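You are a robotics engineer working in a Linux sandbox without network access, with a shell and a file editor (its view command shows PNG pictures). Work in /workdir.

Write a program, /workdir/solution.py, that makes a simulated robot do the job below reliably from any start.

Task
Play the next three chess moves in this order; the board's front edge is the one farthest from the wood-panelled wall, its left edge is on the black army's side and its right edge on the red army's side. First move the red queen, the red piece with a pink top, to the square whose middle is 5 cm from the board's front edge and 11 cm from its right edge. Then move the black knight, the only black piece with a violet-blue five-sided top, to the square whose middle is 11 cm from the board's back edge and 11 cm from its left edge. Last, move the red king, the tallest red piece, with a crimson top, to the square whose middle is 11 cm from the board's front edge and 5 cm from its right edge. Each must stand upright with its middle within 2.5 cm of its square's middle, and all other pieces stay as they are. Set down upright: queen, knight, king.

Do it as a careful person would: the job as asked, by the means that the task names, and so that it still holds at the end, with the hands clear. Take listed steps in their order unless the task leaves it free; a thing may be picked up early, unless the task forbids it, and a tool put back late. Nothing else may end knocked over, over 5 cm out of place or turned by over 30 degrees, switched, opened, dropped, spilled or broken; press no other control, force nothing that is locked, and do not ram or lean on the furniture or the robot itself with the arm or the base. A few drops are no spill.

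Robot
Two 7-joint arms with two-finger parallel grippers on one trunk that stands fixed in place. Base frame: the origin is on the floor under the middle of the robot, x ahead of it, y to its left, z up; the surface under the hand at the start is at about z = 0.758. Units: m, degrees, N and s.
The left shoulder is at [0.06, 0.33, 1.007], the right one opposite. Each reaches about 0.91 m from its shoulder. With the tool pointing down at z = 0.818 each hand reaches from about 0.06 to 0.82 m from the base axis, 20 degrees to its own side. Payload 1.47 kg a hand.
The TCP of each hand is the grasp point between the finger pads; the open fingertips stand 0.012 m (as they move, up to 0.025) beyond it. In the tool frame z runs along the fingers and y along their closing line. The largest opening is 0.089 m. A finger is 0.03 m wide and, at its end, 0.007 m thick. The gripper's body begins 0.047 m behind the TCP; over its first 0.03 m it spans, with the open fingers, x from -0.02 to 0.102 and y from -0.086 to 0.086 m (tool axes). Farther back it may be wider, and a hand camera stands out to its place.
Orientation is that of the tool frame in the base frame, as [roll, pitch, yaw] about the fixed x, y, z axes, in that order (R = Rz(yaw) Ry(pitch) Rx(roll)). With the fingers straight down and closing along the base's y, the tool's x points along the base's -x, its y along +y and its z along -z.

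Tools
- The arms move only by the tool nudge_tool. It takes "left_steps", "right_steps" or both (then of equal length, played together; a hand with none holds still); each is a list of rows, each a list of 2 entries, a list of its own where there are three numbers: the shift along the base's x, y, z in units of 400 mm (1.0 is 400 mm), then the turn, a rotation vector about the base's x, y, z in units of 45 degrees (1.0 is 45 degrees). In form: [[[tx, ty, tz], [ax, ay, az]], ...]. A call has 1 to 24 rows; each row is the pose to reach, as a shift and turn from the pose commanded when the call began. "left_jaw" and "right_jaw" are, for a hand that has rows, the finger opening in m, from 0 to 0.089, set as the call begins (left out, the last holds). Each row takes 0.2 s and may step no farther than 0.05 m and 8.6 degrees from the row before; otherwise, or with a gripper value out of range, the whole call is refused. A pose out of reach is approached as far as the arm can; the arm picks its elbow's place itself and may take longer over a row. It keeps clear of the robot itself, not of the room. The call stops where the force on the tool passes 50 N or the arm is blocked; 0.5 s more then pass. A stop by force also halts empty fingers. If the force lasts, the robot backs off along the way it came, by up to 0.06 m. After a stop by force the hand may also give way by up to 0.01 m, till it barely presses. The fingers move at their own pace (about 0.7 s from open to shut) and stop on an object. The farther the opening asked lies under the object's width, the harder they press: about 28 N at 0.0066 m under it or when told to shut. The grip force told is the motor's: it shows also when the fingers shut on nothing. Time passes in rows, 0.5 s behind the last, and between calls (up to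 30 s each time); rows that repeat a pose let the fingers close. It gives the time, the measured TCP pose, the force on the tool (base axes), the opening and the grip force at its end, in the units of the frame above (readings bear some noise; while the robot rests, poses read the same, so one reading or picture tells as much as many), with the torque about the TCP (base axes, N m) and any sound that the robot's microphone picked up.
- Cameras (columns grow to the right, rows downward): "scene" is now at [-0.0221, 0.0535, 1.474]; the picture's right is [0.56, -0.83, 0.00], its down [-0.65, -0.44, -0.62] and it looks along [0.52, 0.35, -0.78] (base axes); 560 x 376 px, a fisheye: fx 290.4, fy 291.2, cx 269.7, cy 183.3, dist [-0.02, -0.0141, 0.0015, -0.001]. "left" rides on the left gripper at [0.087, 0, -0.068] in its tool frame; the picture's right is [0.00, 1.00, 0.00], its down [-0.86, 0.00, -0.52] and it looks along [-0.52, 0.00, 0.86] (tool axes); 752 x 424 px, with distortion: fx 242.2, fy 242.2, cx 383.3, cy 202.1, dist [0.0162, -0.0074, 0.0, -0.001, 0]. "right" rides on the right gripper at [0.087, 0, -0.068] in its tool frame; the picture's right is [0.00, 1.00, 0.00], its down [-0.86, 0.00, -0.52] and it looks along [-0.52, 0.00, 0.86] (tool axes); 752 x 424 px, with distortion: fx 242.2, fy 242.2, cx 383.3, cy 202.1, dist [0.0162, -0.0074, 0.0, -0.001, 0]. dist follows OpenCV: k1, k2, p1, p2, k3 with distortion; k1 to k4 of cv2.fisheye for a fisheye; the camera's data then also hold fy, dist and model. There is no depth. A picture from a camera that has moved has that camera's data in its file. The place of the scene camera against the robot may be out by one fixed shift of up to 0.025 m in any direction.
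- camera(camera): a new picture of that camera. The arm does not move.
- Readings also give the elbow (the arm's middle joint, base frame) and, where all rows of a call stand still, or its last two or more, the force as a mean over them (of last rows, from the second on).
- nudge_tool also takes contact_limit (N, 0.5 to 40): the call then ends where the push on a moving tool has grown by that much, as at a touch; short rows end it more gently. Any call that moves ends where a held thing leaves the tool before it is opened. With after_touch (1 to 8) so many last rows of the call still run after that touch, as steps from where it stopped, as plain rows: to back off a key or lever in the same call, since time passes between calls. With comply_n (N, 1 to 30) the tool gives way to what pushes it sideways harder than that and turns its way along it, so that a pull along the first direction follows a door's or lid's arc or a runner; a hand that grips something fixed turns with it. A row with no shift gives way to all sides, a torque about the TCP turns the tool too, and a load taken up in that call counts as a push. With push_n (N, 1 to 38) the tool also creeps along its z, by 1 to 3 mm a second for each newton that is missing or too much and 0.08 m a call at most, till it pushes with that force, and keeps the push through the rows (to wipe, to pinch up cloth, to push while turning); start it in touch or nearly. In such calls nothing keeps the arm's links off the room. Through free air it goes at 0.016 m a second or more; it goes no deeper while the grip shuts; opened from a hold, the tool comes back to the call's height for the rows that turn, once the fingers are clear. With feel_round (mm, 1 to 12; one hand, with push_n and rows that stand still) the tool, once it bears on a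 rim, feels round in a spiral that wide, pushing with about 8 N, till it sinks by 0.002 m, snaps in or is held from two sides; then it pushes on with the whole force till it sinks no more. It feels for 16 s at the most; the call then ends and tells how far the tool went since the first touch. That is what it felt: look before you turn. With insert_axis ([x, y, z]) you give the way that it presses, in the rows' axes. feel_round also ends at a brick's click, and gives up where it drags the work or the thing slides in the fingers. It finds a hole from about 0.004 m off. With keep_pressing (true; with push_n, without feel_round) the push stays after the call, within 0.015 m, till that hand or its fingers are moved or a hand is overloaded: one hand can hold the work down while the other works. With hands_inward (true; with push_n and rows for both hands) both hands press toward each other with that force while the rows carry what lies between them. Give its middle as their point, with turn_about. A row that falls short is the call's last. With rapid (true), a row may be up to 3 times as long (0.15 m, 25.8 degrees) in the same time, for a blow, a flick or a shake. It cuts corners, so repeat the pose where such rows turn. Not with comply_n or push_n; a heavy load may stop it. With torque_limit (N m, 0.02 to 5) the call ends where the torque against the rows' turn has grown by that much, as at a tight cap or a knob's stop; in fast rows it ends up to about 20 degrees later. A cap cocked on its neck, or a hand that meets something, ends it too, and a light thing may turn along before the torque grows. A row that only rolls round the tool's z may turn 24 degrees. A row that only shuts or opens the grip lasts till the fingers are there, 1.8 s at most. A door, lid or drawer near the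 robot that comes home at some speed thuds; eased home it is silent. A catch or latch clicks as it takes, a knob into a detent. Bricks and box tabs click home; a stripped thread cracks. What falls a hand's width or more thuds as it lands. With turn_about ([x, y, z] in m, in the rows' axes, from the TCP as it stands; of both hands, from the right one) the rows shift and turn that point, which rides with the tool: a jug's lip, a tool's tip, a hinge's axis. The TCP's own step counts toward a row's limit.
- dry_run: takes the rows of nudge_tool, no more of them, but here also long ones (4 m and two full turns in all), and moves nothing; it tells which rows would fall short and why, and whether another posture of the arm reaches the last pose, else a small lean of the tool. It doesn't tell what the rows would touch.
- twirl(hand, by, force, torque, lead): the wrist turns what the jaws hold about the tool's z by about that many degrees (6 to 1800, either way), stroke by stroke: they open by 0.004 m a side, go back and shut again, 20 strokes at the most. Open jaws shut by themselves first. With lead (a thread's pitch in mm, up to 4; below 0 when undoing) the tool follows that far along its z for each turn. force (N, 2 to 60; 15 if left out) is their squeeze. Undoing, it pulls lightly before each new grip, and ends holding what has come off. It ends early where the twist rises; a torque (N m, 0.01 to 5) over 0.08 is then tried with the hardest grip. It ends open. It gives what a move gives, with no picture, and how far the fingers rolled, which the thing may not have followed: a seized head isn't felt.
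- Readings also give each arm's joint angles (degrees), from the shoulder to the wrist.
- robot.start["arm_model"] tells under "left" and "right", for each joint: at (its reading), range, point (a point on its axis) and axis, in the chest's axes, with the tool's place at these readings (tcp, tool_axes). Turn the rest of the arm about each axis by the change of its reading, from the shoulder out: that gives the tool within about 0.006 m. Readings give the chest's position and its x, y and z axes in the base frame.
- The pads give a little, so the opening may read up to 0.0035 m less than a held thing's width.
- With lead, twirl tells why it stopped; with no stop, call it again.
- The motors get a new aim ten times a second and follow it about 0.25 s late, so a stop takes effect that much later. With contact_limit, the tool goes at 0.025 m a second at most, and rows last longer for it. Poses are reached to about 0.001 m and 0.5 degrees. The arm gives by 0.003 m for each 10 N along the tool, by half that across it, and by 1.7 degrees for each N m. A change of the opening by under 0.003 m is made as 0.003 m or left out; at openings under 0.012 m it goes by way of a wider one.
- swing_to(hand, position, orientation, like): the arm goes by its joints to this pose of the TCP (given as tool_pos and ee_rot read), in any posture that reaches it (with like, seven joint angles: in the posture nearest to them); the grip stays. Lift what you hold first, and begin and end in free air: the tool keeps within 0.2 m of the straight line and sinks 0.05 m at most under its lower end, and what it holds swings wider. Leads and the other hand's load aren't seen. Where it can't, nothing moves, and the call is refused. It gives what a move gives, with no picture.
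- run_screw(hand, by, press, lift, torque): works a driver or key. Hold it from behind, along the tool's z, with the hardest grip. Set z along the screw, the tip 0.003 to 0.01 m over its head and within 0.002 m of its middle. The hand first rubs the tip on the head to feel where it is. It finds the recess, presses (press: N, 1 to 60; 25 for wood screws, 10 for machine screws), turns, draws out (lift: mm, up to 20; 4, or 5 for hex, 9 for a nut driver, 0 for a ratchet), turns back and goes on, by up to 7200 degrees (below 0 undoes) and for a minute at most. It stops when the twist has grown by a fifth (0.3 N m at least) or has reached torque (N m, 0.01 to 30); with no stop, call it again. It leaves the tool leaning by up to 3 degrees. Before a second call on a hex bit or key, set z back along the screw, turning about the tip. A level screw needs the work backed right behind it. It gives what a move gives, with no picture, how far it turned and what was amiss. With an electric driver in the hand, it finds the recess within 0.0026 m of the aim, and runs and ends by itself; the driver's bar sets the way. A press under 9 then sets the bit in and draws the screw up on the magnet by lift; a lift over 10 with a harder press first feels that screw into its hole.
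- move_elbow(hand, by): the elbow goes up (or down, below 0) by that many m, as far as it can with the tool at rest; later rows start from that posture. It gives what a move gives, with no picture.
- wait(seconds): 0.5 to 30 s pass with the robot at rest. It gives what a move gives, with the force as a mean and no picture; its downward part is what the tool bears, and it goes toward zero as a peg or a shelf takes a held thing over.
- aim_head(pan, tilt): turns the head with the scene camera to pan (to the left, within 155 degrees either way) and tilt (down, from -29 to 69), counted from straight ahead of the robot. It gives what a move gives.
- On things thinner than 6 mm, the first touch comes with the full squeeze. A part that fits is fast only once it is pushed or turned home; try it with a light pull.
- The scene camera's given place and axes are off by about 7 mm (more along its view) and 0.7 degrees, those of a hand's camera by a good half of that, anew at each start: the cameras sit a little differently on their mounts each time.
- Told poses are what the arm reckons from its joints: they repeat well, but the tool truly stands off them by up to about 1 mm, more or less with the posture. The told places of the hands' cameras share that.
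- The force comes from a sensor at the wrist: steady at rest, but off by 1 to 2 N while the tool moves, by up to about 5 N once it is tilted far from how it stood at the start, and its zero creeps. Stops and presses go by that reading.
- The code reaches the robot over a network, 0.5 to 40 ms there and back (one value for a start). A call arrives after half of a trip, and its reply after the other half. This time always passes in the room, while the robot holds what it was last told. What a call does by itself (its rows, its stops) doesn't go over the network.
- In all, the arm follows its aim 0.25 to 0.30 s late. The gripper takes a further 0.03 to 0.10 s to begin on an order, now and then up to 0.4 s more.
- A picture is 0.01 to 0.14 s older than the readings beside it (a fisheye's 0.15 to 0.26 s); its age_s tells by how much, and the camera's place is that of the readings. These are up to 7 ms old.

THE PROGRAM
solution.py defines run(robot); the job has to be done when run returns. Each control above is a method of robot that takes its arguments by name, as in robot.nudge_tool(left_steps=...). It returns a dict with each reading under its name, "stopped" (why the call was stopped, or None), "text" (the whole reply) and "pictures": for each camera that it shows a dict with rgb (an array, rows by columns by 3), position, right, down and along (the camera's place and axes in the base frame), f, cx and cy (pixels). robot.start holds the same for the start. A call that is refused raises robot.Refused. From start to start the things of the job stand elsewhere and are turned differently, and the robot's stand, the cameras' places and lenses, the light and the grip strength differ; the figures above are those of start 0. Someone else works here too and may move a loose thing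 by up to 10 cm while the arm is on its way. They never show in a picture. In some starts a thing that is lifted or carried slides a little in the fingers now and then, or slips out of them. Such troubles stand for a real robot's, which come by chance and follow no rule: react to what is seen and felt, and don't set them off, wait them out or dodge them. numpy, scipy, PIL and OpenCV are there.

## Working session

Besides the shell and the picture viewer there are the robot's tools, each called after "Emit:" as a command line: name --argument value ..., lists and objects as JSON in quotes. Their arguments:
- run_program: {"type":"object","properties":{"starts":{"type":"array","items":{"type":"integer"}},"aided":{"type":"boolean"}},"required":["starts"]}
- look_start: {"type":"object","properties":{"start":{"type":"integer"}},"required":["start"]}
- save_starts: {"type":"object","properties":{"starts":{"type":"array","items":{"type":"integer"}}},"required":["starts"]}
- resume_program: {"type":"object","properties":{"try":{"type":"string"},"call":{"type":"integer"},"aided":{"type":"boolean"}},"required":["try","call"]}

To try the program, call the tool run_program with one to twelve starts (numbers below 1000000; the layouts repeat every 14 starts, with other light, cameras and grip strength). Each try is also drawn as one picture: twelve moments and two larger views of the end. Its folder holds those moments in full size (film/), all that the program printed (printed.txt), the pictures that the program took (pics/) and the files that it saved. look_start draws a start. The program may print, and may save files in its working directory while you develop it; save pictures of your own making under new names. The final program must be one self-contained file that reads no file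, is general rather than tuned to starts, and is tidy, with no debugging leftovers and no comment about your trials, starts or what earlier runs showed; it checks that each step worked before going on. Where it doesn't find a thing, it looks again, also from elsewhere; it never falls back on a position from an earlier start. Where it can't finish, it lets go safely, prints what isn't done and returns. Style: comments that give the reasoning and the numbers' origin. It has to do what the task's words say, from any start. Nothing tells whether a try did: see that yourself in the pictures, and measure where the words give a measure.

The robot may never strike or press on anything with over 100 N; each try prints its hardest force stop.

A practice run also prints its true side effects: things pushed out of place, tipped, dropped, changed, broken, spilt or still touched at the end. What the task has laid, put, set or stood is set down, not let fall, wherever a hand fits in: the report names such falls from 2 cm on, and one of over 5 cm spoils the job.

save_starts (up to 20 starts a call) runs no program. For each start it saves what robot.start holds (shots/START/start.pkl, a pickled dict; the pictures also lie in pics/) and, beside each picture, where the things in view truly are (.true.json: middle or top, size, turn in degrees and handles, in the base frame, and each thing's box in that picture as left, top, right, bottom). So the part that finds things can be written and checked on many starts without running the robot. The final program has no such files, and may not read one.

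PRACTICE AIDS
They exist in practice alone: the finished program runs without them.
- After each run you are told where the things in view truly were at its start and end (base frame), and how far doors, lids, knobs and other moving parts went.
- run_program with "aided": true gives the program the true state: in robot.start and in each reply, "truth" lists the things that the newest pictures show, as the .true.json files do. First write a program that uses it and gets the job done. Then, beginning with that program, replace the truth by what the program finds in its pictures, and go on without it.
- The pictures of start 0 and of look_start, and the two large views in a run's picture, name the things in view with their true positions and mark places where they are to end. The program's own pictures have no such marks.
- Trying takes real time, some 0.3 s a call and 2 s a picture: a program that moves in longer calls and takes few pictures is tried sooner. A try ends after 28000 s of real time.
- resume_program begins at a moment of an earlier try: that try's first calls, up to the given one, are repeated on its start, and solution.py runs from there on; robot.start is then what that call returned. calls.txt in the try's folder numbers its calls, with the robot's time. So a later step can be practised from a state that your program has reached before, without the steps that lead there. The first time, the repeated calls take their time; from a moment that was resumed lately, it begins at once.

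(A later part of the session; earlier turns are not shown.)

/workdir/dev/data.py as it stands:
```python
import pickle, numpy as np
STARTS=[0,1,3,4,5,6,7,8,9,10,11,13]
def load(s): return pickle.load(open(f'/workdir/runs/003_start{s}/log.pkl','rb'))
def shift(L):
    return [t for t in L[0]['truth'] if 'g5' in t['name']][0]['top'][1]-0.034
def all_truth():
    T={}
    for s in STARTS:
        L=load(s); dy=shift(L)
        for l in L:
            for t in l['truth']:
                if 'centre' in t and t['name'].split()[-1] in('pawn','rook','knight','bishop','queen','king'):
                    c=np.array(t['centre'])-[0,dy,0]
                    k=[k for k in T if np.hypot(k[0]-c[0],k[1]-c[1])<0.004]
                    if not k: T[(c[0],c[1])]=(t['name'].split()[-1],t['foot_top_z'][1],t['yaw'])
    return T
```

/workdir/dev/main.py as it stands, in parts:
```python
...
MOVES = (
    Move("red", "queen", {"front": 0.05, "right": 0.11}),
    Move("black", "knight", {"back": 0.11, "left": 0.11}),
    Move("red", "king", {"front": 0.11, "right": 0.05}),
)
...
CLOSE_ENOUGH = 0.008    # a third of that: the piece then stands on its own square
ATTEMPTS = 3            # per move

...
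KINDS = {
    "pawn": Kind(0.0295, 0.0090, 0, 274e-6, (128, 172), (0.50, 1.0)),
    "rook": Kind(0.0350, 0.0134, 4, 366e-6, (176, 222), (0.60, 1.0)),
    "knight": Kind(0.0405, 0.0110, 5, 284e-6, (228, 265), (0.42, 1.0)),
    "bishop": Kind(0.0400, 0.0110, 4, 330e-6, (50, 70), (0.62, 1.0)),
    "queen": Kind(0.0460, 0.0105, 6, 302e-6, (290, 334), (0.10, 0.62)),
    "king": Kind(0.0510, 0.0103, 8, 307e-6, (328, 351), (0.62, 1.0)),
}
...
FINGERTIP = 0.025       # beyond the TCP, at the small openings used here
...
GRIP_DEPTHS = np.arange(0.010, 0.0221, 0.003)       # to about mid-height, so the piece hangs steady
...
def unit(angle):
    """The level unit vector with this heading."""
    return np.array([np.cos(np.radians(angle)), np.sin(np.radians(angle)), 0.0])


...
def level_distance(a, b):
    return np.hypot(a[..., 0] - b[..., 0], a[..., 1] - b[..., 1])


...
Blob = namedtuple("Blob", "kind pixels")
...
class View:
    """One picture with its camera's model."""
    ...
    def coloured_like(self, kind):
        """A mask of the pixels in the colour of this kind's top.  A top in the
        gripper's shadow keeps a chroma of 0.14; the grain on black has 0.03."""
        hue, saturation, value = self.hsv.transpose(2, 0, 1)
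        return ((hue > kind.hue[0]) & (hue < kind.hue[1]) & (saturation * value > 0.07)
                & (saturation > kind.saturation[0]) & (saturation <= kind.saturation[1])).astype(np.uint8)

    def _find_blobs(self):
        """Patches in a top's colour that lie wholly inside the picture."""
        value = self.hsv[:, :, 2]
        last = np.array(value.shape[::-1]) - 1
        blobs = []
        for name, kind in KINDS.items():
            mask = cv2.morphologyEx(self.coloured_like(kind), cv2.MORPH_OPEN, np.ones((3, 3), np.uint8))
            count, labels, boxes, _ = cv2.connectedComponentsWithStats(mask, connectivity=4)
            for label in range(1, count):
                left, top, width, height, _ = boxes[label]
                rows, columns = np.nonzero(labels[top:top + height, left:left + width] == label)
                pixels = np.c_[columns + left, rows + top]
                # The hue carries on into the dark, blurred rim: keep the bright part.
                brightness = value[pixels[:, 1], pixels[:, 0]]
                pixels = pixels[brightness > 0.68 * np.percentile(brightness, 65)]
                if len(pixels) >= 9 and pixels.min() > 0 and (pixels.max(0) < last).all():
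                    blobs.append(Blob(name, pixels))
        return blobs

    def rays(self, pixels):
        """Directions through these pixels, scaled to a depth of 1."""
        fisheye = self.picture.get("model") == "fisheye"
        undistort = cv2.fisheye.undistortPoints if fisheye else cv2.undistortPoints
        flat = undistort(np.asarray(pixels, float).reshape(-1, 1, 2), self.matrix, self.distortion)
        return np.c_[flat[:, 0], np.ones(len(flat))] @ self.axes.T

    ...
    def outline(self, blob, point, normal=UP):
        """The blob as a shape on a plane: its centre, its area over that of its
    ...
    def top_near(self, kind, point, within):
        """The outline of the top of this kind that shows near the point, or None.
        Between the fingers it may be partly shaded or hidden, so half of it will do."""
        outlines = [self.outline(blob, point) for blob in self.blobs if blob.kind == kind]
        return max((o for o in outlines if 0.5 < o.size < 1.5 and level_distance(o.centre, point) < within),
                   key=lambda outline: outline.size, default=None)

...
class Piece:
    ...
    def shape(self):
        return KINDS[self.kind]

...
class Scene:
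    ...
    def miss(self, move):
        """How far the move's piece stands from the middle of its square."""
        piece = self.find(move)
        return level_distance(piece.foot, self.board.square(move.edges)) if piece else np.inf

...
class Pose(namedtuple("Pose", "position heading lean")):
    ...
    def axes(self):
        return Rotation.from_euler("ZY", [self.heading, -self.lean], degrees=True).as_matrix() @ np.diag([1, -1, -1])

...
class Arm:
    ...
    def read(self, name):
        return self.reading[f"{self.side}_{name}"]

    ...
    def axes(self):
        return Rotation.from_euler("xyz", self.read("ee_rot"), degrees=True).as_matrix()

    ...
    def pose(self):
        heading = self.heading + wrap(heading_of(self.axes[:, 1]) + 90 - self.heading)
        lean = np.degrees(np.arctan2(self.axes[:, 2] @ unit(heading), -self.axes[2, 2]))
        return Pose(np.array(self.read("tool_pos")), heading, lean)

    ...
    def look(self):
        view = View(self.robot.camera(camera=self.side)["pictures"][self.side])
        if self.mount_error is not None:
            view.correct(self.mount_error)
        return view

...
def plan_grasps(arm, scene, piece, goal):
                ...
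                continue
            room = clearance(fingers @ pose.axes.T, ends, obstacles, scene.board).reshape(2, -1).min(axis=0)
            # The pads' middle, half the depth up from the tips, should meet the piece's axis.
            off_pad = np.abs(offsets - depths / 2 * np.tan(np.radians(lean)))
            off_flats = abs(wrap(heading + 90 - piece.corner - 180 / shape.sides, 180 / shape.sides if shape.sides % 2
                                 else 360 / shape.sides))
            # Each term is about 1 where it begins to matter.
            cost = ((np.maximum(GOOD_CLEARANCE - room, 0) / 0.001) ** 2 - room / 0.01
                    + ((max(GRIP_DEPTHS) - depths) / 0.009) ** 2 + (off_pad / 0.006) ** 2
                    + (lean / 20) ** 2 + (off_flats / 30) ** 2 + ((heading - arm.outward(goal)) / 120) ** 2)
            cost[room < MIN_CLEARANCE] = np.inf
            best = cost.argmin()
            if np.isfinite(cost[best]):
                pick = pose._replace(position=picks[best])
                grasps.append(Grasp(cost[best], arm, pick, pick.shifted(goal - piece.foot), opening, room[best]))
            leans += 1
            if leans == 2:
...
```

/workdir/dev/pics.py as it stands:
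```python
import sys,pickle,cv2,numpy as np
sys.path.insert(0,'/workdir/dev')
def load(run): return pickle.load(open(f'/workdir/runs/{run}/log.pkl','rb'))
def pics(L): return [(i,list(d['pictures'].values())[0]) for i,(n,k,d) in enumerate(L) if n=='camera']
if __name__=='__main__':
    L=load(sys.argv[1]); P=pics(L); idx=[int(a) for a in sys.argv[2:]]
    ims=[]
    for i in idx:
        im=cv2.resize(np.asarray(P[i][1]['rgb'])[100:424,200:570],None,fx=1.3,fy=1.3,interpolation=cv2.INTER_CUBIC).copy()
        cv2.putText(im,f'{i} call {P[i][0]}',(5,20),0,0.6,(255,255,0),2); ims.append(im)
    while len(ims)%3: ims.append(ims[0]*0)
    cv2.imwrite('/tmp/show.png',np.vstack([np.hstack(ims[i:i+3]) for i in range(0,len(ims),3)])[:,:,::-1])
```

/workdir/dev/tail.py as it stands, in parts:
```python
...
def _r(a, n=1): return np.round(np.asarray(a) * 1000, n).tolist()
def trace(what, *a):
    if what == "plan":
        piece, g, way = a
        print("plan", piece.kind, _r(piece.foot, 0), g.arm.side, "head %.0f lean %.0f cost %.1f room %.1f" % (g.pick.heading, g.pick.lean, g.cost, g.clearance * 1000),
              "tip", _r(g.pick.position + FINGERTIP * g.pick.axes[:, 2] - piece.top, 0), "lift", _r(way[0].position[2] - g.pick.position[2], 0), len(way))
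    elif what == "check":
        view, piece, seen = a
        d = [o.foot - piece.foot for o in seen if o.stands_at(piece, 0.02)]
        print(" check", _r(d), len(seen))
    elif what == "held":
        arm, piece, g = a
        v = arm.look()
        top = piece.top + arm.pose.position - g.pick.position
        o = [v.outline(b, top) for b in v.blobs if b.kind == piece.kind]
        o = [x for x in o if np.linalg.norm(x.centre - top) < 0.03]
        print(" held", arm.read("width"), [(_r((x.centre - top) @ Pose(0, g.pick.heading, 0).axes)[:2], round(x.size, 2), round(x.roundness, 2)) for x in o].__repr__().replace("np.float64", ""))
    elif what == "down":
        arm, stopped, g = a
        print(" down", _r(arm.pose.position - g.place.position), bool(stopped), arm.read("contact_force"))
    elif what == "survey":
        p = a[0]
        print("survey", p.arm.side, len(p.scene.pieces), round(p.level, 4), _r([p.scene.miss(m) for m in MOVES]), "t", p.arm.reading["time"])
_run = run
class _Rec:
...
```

```bash
cd /workdir; python3 - <<'E'
s=open('dev/main.py').read()
a=s.index('    def _find_blobs'); b=s.index('    def rays')
s=s[:a]+'''    def _find_blobs(self):
        """Patches in a top's colour that lie wholly inside the picture."""
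        last = np.array(self.rgb.shape[1::-1]) - 1
        blobs = []
        for name, kind in KINDS.items():
            # The hue carries on into the dark, blurred rim: keep what is nearly as
            # bright as its neighbours, which a shadow's soft edge still is.
            value = self.hsv[:, :, 2] * self.coloured_like(kind)
            mask = (value > 0.66 * cv2.dilate(value, np.ones((5, 5)))).astype(np.uint8)
            mask = cv2.morphologyEx(mask, cv2.MORPH_OPEN, np.ones((3, 3), np.uint8))
            count, labels, boxes, _ = cv2.connectedComponentsWithStats(mask, connectivity=4)
            for label in range(1, count):
                left, top, width, height, _ = boxes[label]
                rows, columns = np.nonzero(labels[top:top + height, left:left + width] == label)
                pixels = np.c_[columns + left, rows + top]
                if len(pixels) >= 30 and pixels.min() > 0 and (pixels.max(0) < last).all():
                    blobs.append(Blob(name, pixels))
        return blobs

'''+s[b:]
s=s.replace("(290, 334)","(290, 340)").replace("(328, 351)","(325, 352)")
open('dev/main.py','w').write(s)
E
python3 dev/t1.py | grep scene
cat > dev/t3.py <<'E'
import sys; sys.path.insert(0,'/workdir/dev')
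from pics import *
import main as m, glob, os
for run in sys.argv[1:]:
    L=load(run); out=[]
    for i,(n,k,d) in enumerate(L):
        if n=='nudge_tool' and 0 in (k.get('left_jaw'),k.get('right_jaw')):
            side='left' if 'left_jaw' in k else 'right'
            for j in (i-1,i+1):
                if L[j][0]!='camera': continue
                v=m.View(L[j][2]['pictures'][side]); tcp=np.array(d[side+'_tool_pos'])
                best=None
                for b in v.blobs:
                    if b.kind in('queen','king','knight'):
                        o=v.outline(b,m.UP*(0.777+m.KINDS[b.kind].height))
                        if m.level_distance(o.centre,tcp)<0.017 and (best is None or o.size>best[1]): best=(b.kind[:2],round(float(o.size),2),round(float(o.roundness),2))
                out.append(best)
    print(run,out[:8])
E
python3 dev/t3.py 008_start0 009_start1 009_start2 009_start3 009_start4
```

```text
0 0.0 scene [-0.008 -0.005] 31 [0.86, 0.55, 0.19] [] 31 [0.71, 0.17, 0.45] [] 
1 -0.1 scene [0.026 0.   ] 31 [0.86, 0.5, 0.13] [] 31 [0.7, 0.17, 0.43] [] 
3 0.0 scene [0.    0.016] 31 [0.83, 0.53, 0.15] [] 31 [0.72, 0.15, 0.48] [] 
4 -0.1 scene [ 0.022 -0.008] 31 [0.89, 0.56, 0.15] [] 31 [0.74, 0.19, 0.45] [] 
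5 -0.05 scene [ 0.016 -0.002] 31 [0.99, 0.64, 0.14] [] 31 [0.72, 0.13, 0.44] [] 
6 0.0 scene [0.012 0.031] 31 [0.82, 0.5, 0.21] [] 31 [0.74, 0.21, 0.49] [] 
7 -0.1 scene [-0.007  0.001] 31 [0.84, 0.48, 0.15] [] 31 [0.72, 0.18, 0.44] [] 
8 -0.05 scene [-0.003  0.015] 31 [0.79, 0.47, 0.12] [] 31 [0.71, 0.17, 0.45] [] 
9 0.0 scene [-0.014  0.022] 31 [0.87, 0.54, 0.17] [] 31 [0.73, 0.2, 0.5] [] 
10 -0.1 scene [-0.009  0.016] 31 [0.84, 0.49, 0.15] [] 31 [0.72, 0.17, 0.45] [] 
11 -0.05 scene [0.017 0.01 ] 31 [0.86, 0.54, 0.15] [] 31 [0.73, 0.17, 0.46] [] 
13 -0.05 scene [0.011 0.009] 31 [0.78, 0.51, 0.16] [] 31 [0.73, 0.16, 0.45] [] 
008_start0 [('qu', 0.99, 0.97), ('qu', 1.02, 0.93)]
009_start1 [('qu', 1.04, 0.98), ('qu', 1.05, 0.98), ('kn', 0.98, 0.98), ('kn', 0.88, 0.92), ('ki', 0.97, 0.92), ('ki', 0.94, 0.93)]
009_start2 [('qu', 1.11, 0.98), ('qu', 1.15, 0.91), ('kn', 1.07, 0.97), ('kn', 1.01, 0.95), ('ki', 0.98, 0.92), ('ki', 0.93, 0.93)]
009_start3 [('qu', 1.11, 0.99), ('qu', 1.25, 0.77), ('kn', 0.95, 0.93), ('kn', 0.91, 0.94), ('ki', 1.03, 0.95), ('ki', 0.98, 0.93)]
009_start4 [('qu', 1.14, 0.98), ('qu', 1.15, 0.99), ('kn', 1.0, 0.97), ('kn', 0.91, 0.93), ('ki', 1.01, 0.93), ('ki', 0.97, 0.94)]
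```

```bash
cd /workdir; python3 - <<'E'
s=open('dev/main.py').read()
s=s.replace("((max(GRIP_DEPTHS) - depths) / 0.009) ** 2","((max(GRIP_DEPTHS) - depths) / 0.006) ** 2")
s=s.replace("ATTEMPTS = 3 ","ATTEMPTS = 4 ")
open('dev/main.py','w').write(s)
t=open('dev/tail.py').read()
a=t.index('def trace'); b=t.index('_run = run')
t=t[:a]+'''def trace(what, *a):
    if what == "plan":
        piece, g, way = a
        print(piece.kind, _r(piece.foot[:2], 0), g.arm.side[0], "h%.0f l%.0f r%.1f d%.0f up%.0f" % (g.pick.heading, g.pick.lean, g.clearance * 1000,
              -(g.pick.position + FINGERTIP * g.pick.axes[:, 2] - piece.top)[2] * 1000, (way[0].position[2] - g.pick.position[2]) * 1000), end=" ")
    elif what == "held":
        arm, piece, g = a
        top = piece.top + arm.pose.position - g.pick.position
        x = arm.look().top_near(piece.kind, top, 0.03)
        print("|%.1f" % (arm.read("width") * 1000), x and "%.0f %.2f" % ((x.centre - top) @ unit(g.pick.heading) * 1000, x.size), end="")
    elif what == "down":
        arm, stopped, g = a
        print("|down %.1f" % ((arm.pose.position - g.place.position)[2] * 1000), bool(stopped), end="")
    elif what == "survey":
        p = a[0]
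        print(" S", p.arm.side[0], len(p.scene.pieces), _r([p.scene.miss(m) for m in MOVES], 0))
'''+t[b:]
open('dev/tail.py','w').write(t)
E
cat dev/main.py dev/tail.py > solution.py
```

```text
(no output)
```

Emit:
run_program --starts '[5,6,7,8,9,10,11,12,13]'

```text
start 5: the program ran to its end; ended at 239 s after 161 calls; force stops 0; side effects: none; picture: runs/010_start5/film.png
truly, at the start (base frame, m): chess queen middle [0.714, -0.102, 0.801], turned -31.0 degrees; chess square g5 top [0.63, -0.016, 0.778], turned -90.0 degrees; chess knight middle [0.656, 0.047, 0.798], turned -78.0 degrees; chess square d4 top [0.712, 0.016, 0.778], turned -90.0 degrees; chess king middle [0.685, -0.101, 0.803], turned -48.0 degrees; chess square e7 top [0.686, -0.072, 0.778], turned -90.0 degrees; chess rook middle [0.596, 0.098, 0.795], turned -90.0 degrees; chess pawn middle [0.601, 0.07, 0.793], turned -52.0 degrees; chess pawn middle [0.627, 0.07, 0.793], turned 60.0 degrees; chess bishop middle [0.659, 0.097, 0.798], turned 2.0 degrees; usb plug middle [0.573, 0.228, 0.762], turned -124.0 degrees; chess pawn middle [0.654, 0.072, 0.793], turned -60.0 degrees; chess king middle [0.686, 0.104, 0.803], turned -10.0 degrees; chess rook middle [0.604, -0.102, 0.795], turned -91.0 degrees; chess pawn middle [0.681, 0.071, 0.793], turned 0.0 degrees; chess pawn middle [0.604, -0.071, 0.793], turned -98.0 degrees
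truly, at the end (base frame, m): chess queen middle [0.629, -0.016, 0.801], turned -31.0 degrees; chess square g5 top [0.63, -0.016, 0.778], turned -90.0 degrees; chess knight middle [0.714, 0.014, 0.798], turned -78.0 degrees; chess square d4 top [0.712, 0.016, 0.778], turned -90.0 degrees; chess king middle [0.685, -0.101, 0.803], turned -48.0 degrees; chess square e7 top [0.686, -0.072, 0.778], turned -90.0 degrees; usb plug middle [0.573, 0.228, 0.762], turned -124.0 degrees; usb lead middle [0.722, 0.307, 0.76]; chess rook middle [0.596, 0.098, 0.795], turned -90.0 degrees; chess rook middle [0.604, -0.102, 0.795], turned -91.0 degrees; chess knight middle [0.632, -0.103, 0.798], turned -60.0 degrees; chess pawn middle [0.601, 0.07, 0.793], turned -52.0 degrees; chess pawn middle [0.604, -0.071, 0.793], turned -98.0 degrees; chess bishop middle [0.657, -0.1, 0.798], turned -4.0 degrees; chess bishop middle [0.659, 0.097, 0.798], turned 2.0 degrees; chess pawn middle [0.628, -0.072, 0.793], turned -140.0 degrees
truly, parts that move: chess board half turns from 0 (shut) to 180 (open) degrees: 0 at the start, 0 to 0 on the way, 0 at the end
 S r 31 [121.0, 66.0, 29.0]
queen [714.0, -102.0] r h8 l5 r4.8 d22 up25 |20.9 -2 1.24|20.9 -0 1.19|20.9 0 1.03|down 0.3 True|20.9 0 1.02 S r 31 [0.0, 66.0, 29.0]
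knight [655.0, 47.0] l h-90 l20 r5.4 d19 up15 knight [655.0, 47.0] r h90 l25 r4.8 d19 up15 |20.4 0 0.94|20.4 0 0.93|20.4 1 0.92|down -0.1 True|20.4 0 0.94Looking again: the right arm did not reach its pose
Looking again: the right arm did not reach its pose
Looking again: the right arm did not reach its pose
Looking again: the right arm did not reach its pose
Looking again: the right arm did not reach its pose
Looking again: the right arm did not reach its pose
Looking again: the right arm did not reach its pose
Looking again: the right arm did not reach its pose
Looking again: the right arm did not reach its pose
Looking again: the right arm did not reach its pose
Not done: too many attempts

start 6: the program ran to its end; ended at 209 s after 127 calls; force stops 0; side effects: none; picture: runs/010_start6/film.png
truly, at the start (base frame, m): chess queen middle [0.714, -0.052, 0.801], turned -31.0 degrees; chess square g5 top [0.63, 0.034, 0.778], turned -90.0 degrees; chess knight middle [0.656, 0.097, 0.798], turned -78.0 degrees; chess square d4 top [0.712, 0.066, 0.778], turned -90.0 degrees; chess king middle [0.685, -0.051, 0.803], turned -48.0 degrees; chess square e7 top [0.686, -0.022, 0.778], turned -90.0 degrees; chess rook middle [0.596, 0.148, 0.795], turned -90.0 degrees; chess pawn middle [0.601, 0.12, 0.793], turned -52.0 degrees; usb plug middle [0.573, 0.278, 0.762], turned -124.0 degrees; chess pawn middle [0.627, 0.12, 0.793], turned 60.0 degrees; chess bishop middle [0.659, 0.147, 0.798], turned 2.0 degrees; chess pawn middle [0.654, 0.122, 0.793], turned -60.0 degrees; chess king middle [0.686, 0.154, 0.803], turned -10.0 degrees; chess pawn middle [0.681, 0.121, 0.793], turned 0.0 degrees; chess queen middle [0.712, 0.155, 0.801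], turned -60.0 degrees; chess pawn middle [0.708, 0.12, 0.793], turned 30.0 degrees
truly, at the end (base frame, m): chess queen middle [0.63, 0.035, 0.801], turned -31.0 degrees; chess square g5 top [0.63, 0.034, 0.778], turned -90.0 degrees; chess knight middle [0.713, 0.066, 0.798], turned -78.0 degrees; chess square d4 top [0.712, 0.066, 0.778], turned -90.0 degrees; chess king middle [0.685, -0.022, 0.803], turned -47.0 degrees; chess square e7 top [0.686, -0.022, 0.778], turned -90.0 degrees; usb plug middle [0.573, 0.278, 0.762], turned -124.0 degrees; chess rook middle [0.596, 0.148, 0.795], turned -90.0 degrees; usb lead middle [0.722, 0.357, 0.76]; chess pawn middle [0.601, 0.12, 0.793], turned -52.0 degrees; chess bishop middle [0.659, 0.147, 0.798], turned 2.0 degrees; chess pawn middle [0.627, 0.12, 0.793], turned 60.0 degrees; chess king middle [0.686, 0.154, 0.803], turned -10.0 degrees; chess pawn middle [0.654, 0.122, 0.793], turned -60.0 degrees; chess queen middle [0.712, 0.155, 0.801], turned -60.0 degrees; chess pawn middle [0.681, 0.121, 0.793], turned 0.0 degrees
truly, parts that move: chess board half turns from 0 (shut) to 180 (open) degrees: 0 at the start, 0 to 0 on the way, 0 at the end
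 S l 31 [120.0, 66.0, 27.0]
queen [711.0, -50.0] r h4 l5 r5.7 d22 up25 queen [712.0, -51.0] r h8 l5 r4.8 d22 up25 |20.9 1 1.17|20.9 1 1.07|20.9 1 1.07|down 0.4 True|20.9 2 1.03 S r 31 [2.0, 66.0, 29.0]
knight [653.0, 98.0] l h-90 l10 r5.3 d22 up15 knight [654.0, 97.0] l h-90 l10 r5.2 d22 up15 |20.5 2 0.90|20.5 2 0.90|20.5 1 0.95|down 0.6 True|20.5 1 0.94 S l 31 [2.0, 1.0, 28.0]
king [683.0, -50.0] r h5 l5 r5.1 d22 up15 king [683.0, -50.0] r h5 l5 r5.4 d22 up15 |19.4 1 0.89|19.4 1 1.02|19.4 1 0.92|down 0.1 True|19.4 1 0.93 S r 31 [2.0, 1.0, 1.0]

start 7: the program ran to its end; ended at 146 s after 95 calls; force stops 0; side effects: none; picture: runs/010_start7/film.png
truly, at the start (base frame, m): chess queen middle [0.714, -0.152, 0.801], turned -31.0 degrees; chess square g5 top [0.63, -0.066, 0.778], turned -90.0 degrees; chess knight middle [0.656, -0.003, 0.798], turned -78.0 degrees; chess square d4 top [0.712, -0.034, 0.778], turned -90.0 degrees; chess king middle [0.685, -0.151, 0.803], turned -48.0 degrees; chess square e7 top [0.686, -0.122, 0.778], turned -90.0 degrees; usb plug middle [0.573, 0.178, 0.762], turned -124.0 degrees; chess rook middle [0.596, 0.048, 0.795], turned -90.0 degrees; chess pawn middle [0.601, 0.02, 0.793], turned -52.0 degrees; chess bishop middle [0.659, 0.047, 0.798], turned 2.0 degrees; chess pawn middle [0.627, 0.02, 0.793], turned 60.0 degrees; chess king middle [0.686, 0.054, 0.803], turned -10.0 degrees; chess pawn middle [0.654, 0.022, 0.793], turned -60.0 degrees; chess rook middle [0.604, -0.152, 0.795], turned -91.0 degrees; chess queen middle [0.712, 0.056, 0.801], turned -60.0 degrees; chess knight middle [0.632, -0.153, 0.798], turned -60.0 degrees
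truly, at the end (base frame, m): chess queen middle [0.629, -0.066, 0.801], turned -48.0 degrees; chess square g5 top [0.63, -0.066, 0.778], turned -90.0 degrees; chess knight middle [0.715, -0.032, 0.798], turned -78.0 degrees; chess square d4 top [0.712, -0.034, 0.778], turned -90.0 degrees; chess king middle [0.685, -0.122, 0.803], turned -47.0 degrees; chess square e7 top [0.686, -0.122, 0.778], turned -90.0 degrees; usb plug middle [0.573, 0.178, 0.762], turned -124.0 degrees; chess rook middle [0.604, -0.152, 0.795], turned -91.0 degrees; chess knight middle [0.632, -0.153, 0.798], turned -60.0 degrees; chess pawn middle [0.604, -0.121, 0.793], turned -98.0 degrees; chess bishop middle [0.657, -0.15, 0.798], turned -4.0 degrees; chess pawn middle [0.628, -0.121, 0.793], turned -140.0 degrees; usb lead middle [0.721, 0.257, 0.76]; chess pawn middle [0.656, -0.121, 0.793], turned -35.0 degrees
truly, parts that move: chess board half turns from 0 (shut) to 180 (open) degrees: 0 at the start, 0 to 0 on the way, 0 at the end
 S r 31 [121.0, 66.0, 29.0]
queen [714.0, -153.0] r h12 l0 r4.9 d22 up25 |20.3 1 1.02|18.5 1 1.01|18.5 2 0.94|down 0.6 True|18.5 1 1.00 S r 31 [1.0, 65.0, 29.0]
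knight [655.0, -4.0] r h86 l15 r4.8 d22 up15 |20.3 2 0.94|20.3 2 0.96|20.3 2 0.96|down 0.1 True|20.3 2 0.96 S r 31 [0.0, 2.0, 30.0]
king [685.0, -152.0] r h5 l0 r6.3 d22 up15 |19.6 -0 0.89|19.6 -1 1.03|19.6 -1 0.95|down -0.6 True|19.6 -1 1.01 S r 31 [0.0, 2.0, 0.0]

start 8: the program ran to its end; ended at 204 s after 127 calls; force stops 0; side effects: none; picture: runs/010_start8/film.png
truly, at the start (base frame, m): chess queen middle [0.714, -0.102, 0.801], turned -31.0 degrees; chess square g5 top [0.63, -0.016, 0.778], turned -90.0 degrees; chess knight middle [0.656, 0.047, 0.798], turned -78.0 degrees; chess square d4 top [0.712, 0.016, 0.778], turned -90.0 degrees; chess king middle [0.685, -0.101, 0.803], turned -48.0 degrees; chess square e7 top [0.686, -0.072, 0.778], turned -90.0 degrees; chess rook middle [0.604, -0.102, 0.795], turned -91.0 degrees; chess knight middle [0.632, -0.103, 0.798], turned -60.0 degrees; chess bishop middle [0.657, -0.1, 0.798], turned -4.0 degrees; chess pawn middle [0.604, -0.071, 0.793], turned -98.0 degrees; chess pawn middle [0.628, -0.072, 0.793], turned -140.0 degrees; chess pawn middle [0.656, -0.071, 0.793], turned -35.0 degrees; chess bishop middle [0.743, -0.102, 0.798], turned -32.0 degrees; chess board middle [0.701, -0.063, 0.769], turned -90.0 degrees; chess rook middle [0.596, 0.098, 0.795], turned -90.0 degrees; chess pawn middle [0.741, -0.071, 0.793], turned -20.0 degrees
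truly, at the end (base frame, m): chess queen middle [0.63, -0.016, 0.801], turned -32.0 degrees; chess square g5 top [0.63, -0.016, 0.778], turned -90.0 degrees; chess knight middle [0.714, 0.016, 0.798], turned -79.0 degrees; chess square d4 top [0.712, 0.016, 0.778], turned -90.0 degrees; chess king middle [0.685, -0.072, 0.803], turned -46.0 degrees; chess square e7 top [0.686, -0.072, 0.778], turned -90.0 degrees; usb plug middle [0.573, 0.228, 0.762], turned -124.0 degrees; usb lead middle [0.722, 0.307, 0.76]; chess rook middle [0.596, 0.098, 0.795], turned -90.0 degrees; chess rook middle [0.604, -0.102, 0.795], turned -91.0 degrees; chess knight middle [0.632, -0.103, 0.798], turned -60.0 degrees; chess pawn middle [0.601, 0.07, 0.793], turned -52.0 degrees; chess pawn middle [0.604, -0.071, 0.793], turned -98.0 degrees; chess bishop middle [0.657, -0.1, 0.798], turned -4.0 degrees; chess bishop middle [0.659, 0.097, 0.798], turned 2.0 degrees; chess pawn middle [0.628, -0.072, 0.793], turned -140.0 degrees
truly, parts that move: chess board half turns from 0 (shut) to 180 (open) degrees: 0 at the start, 0 to 0 on the way, 0 at the end
 S l 31 [121.0, 66.0, 29.0]
queen [714.0, -102.0] r h4 l5 r6.2 d22 up25 queen [713.0, -104.0] r h8 l5 r5.0 d22 up25 |20.7 -3 1.38|20.7 -1 1.13|20.7 -1 1.09|down 0.5 True|20.7 -1 1.24 S r 31 [1.0, 66.0, 29.0]
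knight [655.0, 47.0] l h-90 l20 r5.3 d19 up15 knight [655.0, 47.0] l h-90 l20 r5.3 d19 up15 |20.4 2 0.93|20.4 2 0.86|20.4 2 0.95|down 0.3 True|20.4 2 0.90 S l 31 [1.0, 0.0, 29.0]
king [685.0, -101.0] r h5 l0 r6.0 d22 up15 king [684.0, -102.0] r h5 l0 r6.7 d22 up15 |19.6 1 0.94|19.6 1 1.03|19.6 -0 1.00|down 0.1 True|19.6 0 1.05 S r 31 [1.0, 0.0, 0.0]

start 9: the program ran to its end; ended at 200 s after 127 calls; force stops 0; side effects: none; picture: runs/010_start9/film.png
truly, at the start (base frame, m): chess queen middle [0.714, -0.052, 0.801], turned -31.0 degrees; chess square g5 top [0.63, 0.034, 0.778], turned -90.0 degrees; chess knight middle [0.656, 0.097, 0.798], turned -78.0 degrees; chess square d4 top [0.712, 0.066, 0.778], turned -90.0 degrees; chess king middle [0.685, -0.051, 0.803], turned -48.0 degrees; chess square e7 top [0.686, -0.022, 0.778], turned -90.0 degrees; chess knight middle [0.632, -0.053, 0.798], turned -60.0 degrees; chess rook middle [0.604, -0.052, 0.795], turned -91.0 degrees; chess bishop middle [0.657, -0.05, 0.798], turned -4.0 degrees; chess pawn middle [0.604, -0.021, 0.793], turned -98.0 degrees; chess pawn middle [0.628, -0.022, 0.793], turned -140.0 degrees; chess pawn middle [0.656, -0.021, 0.793], turned -35.0 degrees; chess bishop middle [0.743, -0.052, 0.798], turned -32.0 degrees; chess board middle [0.701, -0.013, 0.769], turned -90.0 degrees; chess rook middle [0.596, 0.148, 0.795], turned -90.0 degrees; chess pawn middle [0.741, -0.021, 0.793], turned -20.0 degrees
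truly, at the end (base frame, m): chess queen middle [0.629, 0.033, 0.801], turned -32.0 degrees; chess square g5 top [0.63, 0.034, 0.778], turned -90.0 degrees; chess knight middle [0.714, 0.066, 0.798], turned -78.0 degrees; chess square d4 top [0.712, 0.066, 0.778], turned -90.0 degrees; chess king middle [0.685, -0.022, 0.803], turned -47.0 degrees; chess square e7 top [0.686, -0.022, 0.778], turned -90.0 degrees; usb plug middle [0.573, 0.278, 0.762], turned -124.0 degrees; chess rook middle [0.596, 0.148, 0.795], turned -90.0 degrees; usb lead middle [0.722, 0.357, 0.76]; chess pawn middle [0.601, 0.12, 0.793], turned -52.0 degrees; chess bishop middle [0.659, 0.147, 0.798], turned 2.0 degrees; chess pawn middle [0.627, 0.12, 0.793], turned 60.0 degrees; chess king middle [0.686, 0.154, 0.803], turned -10.0 degrees; chess pawn middle [0.654, 0.122, 0.793], turned -60.0 degrees; chess queen middle [0.712, 0.155, 0.801], turned -60.0 degrees; chess pawn middle [0.681, 0.121, 0.793], turned 0.0 degrees
truly, parts that move: chess board half turns from 0 (shut) to 180 (open) degrees: 0 at the start, 0 to 0 on the way, 0 at the end
 S l 31 [121.0, 66.0, 29.0]
queen [713.0, -53.0] r h8 l5 r4.8 d22 up25 queen [714.0, -52.0] r h8 l10 r4.7 d22 up19 |20.8 -0 1.02|20.8 0 1.02|20.8 -0 1.04|down 0.5 True|20.8 0 1.05 S r 31 [1.0, 66.0, 29.0]
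knight [654.0, 97.0] l h-90 l10 r5.1 d22 up15 knight [655.0, 97.0] l h-90 l10 r5.3 d22 up15 |20.5 1 0.90|20.5 -1 0.97|20.5 -1 1.00|down 0.1 True|20.5 -1 0.99 S l 31 [1.0, 0.0, 29.0]
king [685.0, -52.0] r h5 l5 r5.4 d22 up15 king [684.0, -51.0] r h5 l5 r4.8 d22 up15 |19.7 1 0.85|19.7 1 0.98|19.7 1 0.88|down -0.3 True|19.7 1 0.88 S r 31 [1.0, 0.0, 1.0]

start 10: the program ran to its end; ended at 147 s after 94 calls; force stops 0; side effects: none; picture: runs/010_start10/film.png
truly, at the start (base frame, m): chess queen middle [0.714, -0.152, 0.801], turned -31.0 degrees; chess square g5 top [0.63, -0.066, 0.778], turned -90.0 degrees; chess knight middle [0.656, -0.003, 0.798], turned -78.0 degrees; chess square d4 top [0.712, -0.034, 0.778], turned -90.0 degrees; chess king middle [0.685, -0.151, 0.803], turned -48.0 degrees; chess square e7 top [0.686, -0.122, 0.778], turned -90.0 degrees; chess rook middle [0.596, 0.048, 0.795], turned -90.0 degrees; usb plug middle [0.573, 0.178, 0.762], turned -124.0 degrees; chess bishop middle [0.659, 0.047, 0.798], turned 2.0 degrees; chess pawn middle [0.601, 0.02, 0.793], turned -52.0 degrees; chess king middle [0.686, 0.054, 0.803], turned -10.0 degrees; chess pawn middle [0.627, 0.02, 0.793], turned 60.0 degrees; chess pawn middle [0.654, 0.022, 0.793], turned -60.0 degrees; chess queen middle [0.712, 0.055, 0.801], turned -60.0 degrees; chess pawn middle [0.681, 0.021, 0.793], turned 0.0 degrees; chess rook middle [0.604, -0.152, 0.795], turned -91.0 degrees
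truly, at the end (base frame, m): chess queen middle [0.629, -0.067, 0.801], turned -57.0 degrees; chess square g5 top [0.63, -0.066, 0.778], turned -90.0 degrees; chess knight middle [0.713, -0.033, 0.798], turned -78.0 degrees; chess square d4 top [0.712, -0.034, 0.778], turned -90.0 degrees; chess king middle [0.685, -0.122, 0.803], turned -47.0 degrees; chess square e7 top [0.686, -0.122, 0.778], turned -90.0 degrees; usb plug middle [0.573, 0.178, 0.762], turned -124.0 degrees; chess rook middle [0.604, -0.152, 0.795], turned -91.0 degrees; chess knight middle [0.632, -0.153, 0.798], turned -60.0 degrees; chess pawn middle [0.604, -0.121, 0.793], turned -98.0 degrees; chess bishop middle [0.657, -0.15, 0.798], turned -4.0 degrees; chess pawn middle [0.628, -0.122, 0.793], turned -140.0 degrees; usb lead middle [0.722, 0.257, 0.76]; chess pawn middle [0.656, -0.121, 0.793], turned -35.0 degrees
truly, parts that move: chess board half turns from 0 (shut) to 180 (open) degrees: 0 at the start, 0 to 0 on the way, 0 at the end
 S r 31 [121.0, 66.0, 30.0]
queen [714.0, -151.0] r h12 l0 r5.0 d22 up25 |20.4 -3 1.28|20.4 -1 1.04|19.6 -1 0.97|down 0.7 True|19.6 -2 1.16 S r 31 [1.0, 65.0, 29.0]
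knight [654.0, -2.0] r h87 l15 r5.0 d22 up15 |20.4 1 0.91|20.4 1 0.93|20.4 2 0.93|down 0.8 True|20.4 1 0.92 S r 31 [1.0, 1.0, 29.0]
king [684.0, -150.0] r h5 l0 r5.8 d22 up15 |19.6 2 0.82|19.6 1 0.96|19.6 2 0.88|down -0.6 True|19.6 1 0.95 S r 31 [1.0, 1.0, 0.0]

start 11: the program ran to its end; ended at 208 s after 127 calls; force stops 0; side effects: none; picture: runs/010_start11/film.png
truly, at the start (base frame, m): chess queen middle [0.714, -0.102, 0.801], turned -31.0 degrees; chess square g5 top [0.63, -0.016, 0.778], turned -90.0 degrees; chess knight middle [0.656, 0.047, 0.798], turned -78.0 degrees; chess square d4 top [0.712, 0.016, 0.778], turned -90.0 degrees; chess king middle [0.685, -0.101, 0.803], turned -48.0 degrees; chess square e7 top [0.686, -0.072, 0.778], turned -90.0 degrees; chess rook middle [0.604, -0.102, 0.795], turned -91.0 degrees; chess knight middle [0.632, -0.103, 0.798], turned -60.0 degrees; chess pawn middle [0.604, -0.071, 0.793], turned -98.0 degrees; chess bishop middle [0.657, -0.1, 0.798], turned -4.0 degrees; chess pawn middle [0.628, -0.072, 0.793], turned -140.0 degrees; chess pawn middle [0.656, -0.071, 0.793], turned -35.0 degrees; chess rook middle [0.596, 0.098, 0.795], turned -90.0 degrees; usb plug middle [0.573, 0.228, 0.762], turned -124.0 degrees; chess bishop middle [0.743, -0.102, 0.798], turned -32.0 degrees; chess board middle [0.701, -0.063, 0.769], turned -90.0 degrees
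truly, at the end (base frame, m): chess queen middle [0.628, -0.016, 0.801], turned -31.0 degrees; chess square g5 top [0.63, -0.016, 0.778], turned -90.0 degrees; chess knight middle [0.713, 0.017, 0.798], turned -78.0 degrees; chess square d4 top [0.712, 0.016, 0.778], turned -90.0 degrees; chess king middle [0.686, -0.072, 0.803], turned -47.0 degrees; chess square e7 top [0.686, -0.072, 0.778], turned -90.0 degrees; usb plug middle [0.573, 0.228, 0.762], turned -124.0 degrees; usb lead middle [0.722, 0.307, 0.76]; chess rook middle [0.596, 0.098, 0.795], turned -90.0 degrees; chess rook middle [0.604, -0.102, 0.795], turned -91.0 degrees; chess knight middle [0.632, -0.103, 0.798], turned -60.0 degrees; chess pawn middle [0.601, 0.07, 0.793], turned -52.0 degrees; chess pawn middle [0.604, -0.071, 0.793], turned -98.0 degrees; chess bishop middle [0.657, -0.1, 0.798], turned -4.0 degrees; chess bishop middle [0.659, 0.097, 0.798], turned 2.0 degrees; chess pawn middle [0.627, 0.07, 0.793], turned 60.0 degrees
truly, parts that move: chess board half turns from 0 (shut) to 180 (open) degrees: 0 at the start, 0 to 0 on the way, 0 at the end
 S l 31 [118.0, 64.0, 26.0]
queen [717.0, -98.0] r h8 l5 r4.6 d22 up25 queen [714.0, -102.0] r h8 l5 r4.8 d22 up25 |20.9 -2 1.32|20.9 -1 1.29|20.9 -1 1.15|down 0.3 True|20.9 -1 1.19 S r 31 [0.0, 66.0, 29.0]
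knight [654.0, 47.0] l h-90 l20 r5.4 d19 up15 knight [654.0, 47.0] l h-90 l20 r5.3 d19 up15 |20.5 0 0.91|20.5 1 0.85|20.5 0 0.93|down 0.2 True|20.5 1 0.90 S l 31 [1.0, 1.0, 28.0]
king [685.0, -100.0] r h5 l0 r5.9 d22 up15 king [684.0, -100.0] r h5 l0 r5.8 d22 up15 |19.4 4 0.79|19.4 3 0.96|19.4 3 0.85|down 0.5 True|19.4 3 0.91 S r 31 [1.0, 1.0, 1.0]

start 12: the program ran to its end; ended at 191 s after 116 calls; force stops 0; side effects: none; picture: runs/010_start12/film.png
truly, at the start (base frame, m): chess square g5 top [0.63, -0.016, 0.778], turned -90.0 degrees; chess knight middle [0.656, 0.047, 0.798], turned -78.0 degrees; chess square d4 top [0.712, 0.016, 0.778], turned -90.0 degrees; chess king middle [0.685, -0.101, 0.803], turned -48.0 degrees; chess square e7 top [0.686, -0.072, 0.778], turned -90.0 degrees; chess rook middle [0.596, 0.098, 0.795], turned -90.0 degrees; chess pawn middle [0.601, 0.07, 0.793], turned -52.0 degrees; chess pawn middle [0.627, 0.07, 0.793], turned 60.0 degrees; chess bishop middle [0.659, 0.097, 0.798], turned 2.0 degrees; chess pawn middle [0.654, 0.072, 0.793], turned -60.0 degrees; usb plug middle [0.573, 0.228, 0.762], turned -124.0 degrees; chess king middle [0.686, 0.104, 0.803], turned -10.0 degrees; chess pawn middle [0.681, 0.071, 0.793], turned 0.0 degrees; chess queen middle [0.712, 0.105, 0.801], turned -60.0 degrees; chess pawn middle [0.604, -0.071, 0.793], turned -98.0 degrees; chess pawn middle [0.708, 0.07, 0.793], turned 30.0 degrees
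truly, at the end (base frame, m): chess queen middle [0.63, -0.017, 0.801], turned -55.0 degrees; chess square g5 top [0.63, -0.016, 0.778], turned -90.0 degrees; chess knight middle [0.714, 0.017, 0.798], turned -78.0 degrees; chess square d4 top [0.712, 0.016, 0.778], turned -90.0 degrees; chess king middle [0.685, -0.072, 0.803], turned -39.0 degrees; chess square e7 top [0.686, -0.072, 0.778], turned -90.0 degrees; usb plug middle [0.573, 0.228, 0.762], turned -124.0 degrees; usb lead middle [0.722, 0.307, 0.76]; chess rook middle [0.604, -0.102, 0.795], turned -91.0 degrees; chess rook middle [0.596, 0.098, 0.795], turned -90.0 degrees; chess knight middle [0.632, -0.103, 0.798], turned -60.0 degrees; chess pawn middle [0.604, -0.071, 0.793], turned -98.0 degrees; chess pawn middle [0.601, 0.07, 0.793], turned -52.0 degrees; chess bishop middle [0.657, -0.1, 0.798], turned -4.0 degrees; chess bishop middle [0.659, 0.097, 0.798], turned 2.0 degrees; chess pawn middle [0.628, -0.072, 0.793], turned -140.0 degrees
truly, parts that move: chess board half turns from 0 (shut) to 180 (open) degrees: 0 at the start, 0 to 0 on the way, 0 at the end
 S r 31 [121.0, 65.0, 29.0]
queen [715.0, -102.0] r h8 l5 r5.1 d22 up25 |20.9 -1 1.23|20.9 0 1.02|20.9 0 1.02|down 0.6 True|18.6 1 1.06 S r 31 [2.0, 66.0, 29.0]
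knight [656.0, 46.0] l h-90 l20 r5.5 d19 up15 knight [655.0, 47.0] l h-90 l20 r5.3 d19 up15 |20.5 1 0.90|20.5 1 0.87|20.5 1 0.96|down -0.3 True|20.5 1 0.92 S l 31 [2.0, 0.0, 29.0]
king [685.0, -101.0] r h5 l0 r6.3 d22 up15 king [686.0, -102.0] r h5 l0 r5.9 d22 up15 |19.8 2 0.86|19.4 2 0.97|19.4 2 0.89|down 0.4 True|19.4 2 0.95 S r 31 [2.0, 0.0, 0.0]

start 13: the program ran to its end; ended at 209 s after 127 calls; force stops 0; side effects: none; picture: runs/010_start13/film.png
truly, at the start (base frame, m): chess queen middle [0.714, -0.102, 0.801], turned -31.0 degrees; chess square g5 top [0.63, -0.016, 0.778], turned -90.0 degrees; chess knight middle [0.656, 0.047, 0.798], turned -78.0 degrees; chess square d4 top [0.712, 0.016, 0.778], turned -90.0 degrees; chess king middle [0.685, -0.101, 0.803], turned -48.0 degrees; chess square e7 top [0.686, -0.072, 0.778], turned -90.0 degrees; chess rook middle [0.596, 0.098, 0.795], turned -90.0 degrees; chess bishop middle [0.659, 0.097, 0.798], turned 2.0 degrees; chess pawn middle [0.601, 0.07, 0.793], turned -52.0 degrees; chess king middle [0.686, 0.104, 0.803], turned -10.0 degrees; chess pawn middle [0.627, 0.07, 0.793], turned 60.0 degrees; chess pawn middle [0.654, 0.072, 0.793], turned -60.0 degrees; usb plug middle [0.573, 0.228, 0.762], turned -124.0 degrees; chess queen middle [0.712, 0.105, 0.801], turned -60.0 degrees; chess pawn middle [0.681, 0.071, 0.793], turned 0.0 degrees; chess pawn middle [0.708, 0.07, 0.793], turned 30.0 degrees
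truly, at the end (base frame, m): chess queen middle [0.629, -0.017, 0.801], turned -31.0 degrees; chess square g5 top [0.63, -0.016, 0.778], turned -90.0 degrees; chess knight middle [0.713, 0.017, 0.798], turned -78.0 degrees; chess square d4 top [0.712, 0.016, 0.778], turned -90.0 degrees; chess king middle [0.684, -0.072, 0.803], turned -46.0 degrees; chess square e7 top [0.686, -0.072, 0.778], turned -90.0 degrees; usb plug middle [0.573, 0.228, 0.762], turned -124.0 degrees; usb lead middle [0.722, 0.307, 0.76]; chess rook middle [0.596, 0.098, 0.795], turned -90.0 degrees; chess rook middle [0.604, -0.102, 0.795], turned -91.0 degrees; chess knight middle [0.632, -0.103, 0.798], turned -60.0 degrees; chess pawn middle [0.601, 0.07, 0.793], turned -52.0 degrees; chess pawn middle [0.604, -0.071, 0.793], turned -98.0 degrees; chess bishop middle [0.657, -0.1, 0.798], turned -4.0 degrees; chess bishop middle [0.659, 0.097, 0.798], turned 2.0 degrees; chess pawn middle [0.628, -0.072, 0.793], turned -140.0 degrees
truly, parts that move: chess board half turns from 0 (shut) to 180 (open) degrees: 0 at the start, 0 to 0 on the way, 0 at the end
 S l 31 [121.0, 66.0, 29.0]
queen [716.0, -102.0] r h8 l5 r5.2 d22 up25 queen [714.0, -102.0] r h8 l5 r5.0 d22 up25 |20.8 -2 1.23|20.8 -1 1.19|20.8 -1 1.06|down 0.3 True|20.8 -1 1.06 S r 31 [1.0, 66.0, 29.0]
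knight [653.0, 46.0] l h-90 l20 r5.4 d19 up15 knight [654.0, 46.0] l h-90 l20 r5.1 d19 up15 |20.4 1 0.85|20.4 1 0.82|20.4 1 0.87|down -0.5 True|20.4 1 0.84 S l 31 [1.0, 1.0, 29.0]
king [685.0, -101.0] r h5 l0 r5.7 d22 up15 king [684.0, -102.0] r h5 l0 r5.8 d22 up15 |19.6 1 0.84|19.6 -0 0.98|19.6 0 0.93|down 0.0 True|19.6 -0 0.99 S r 31 [1.0, 1.0, 1.0]
```

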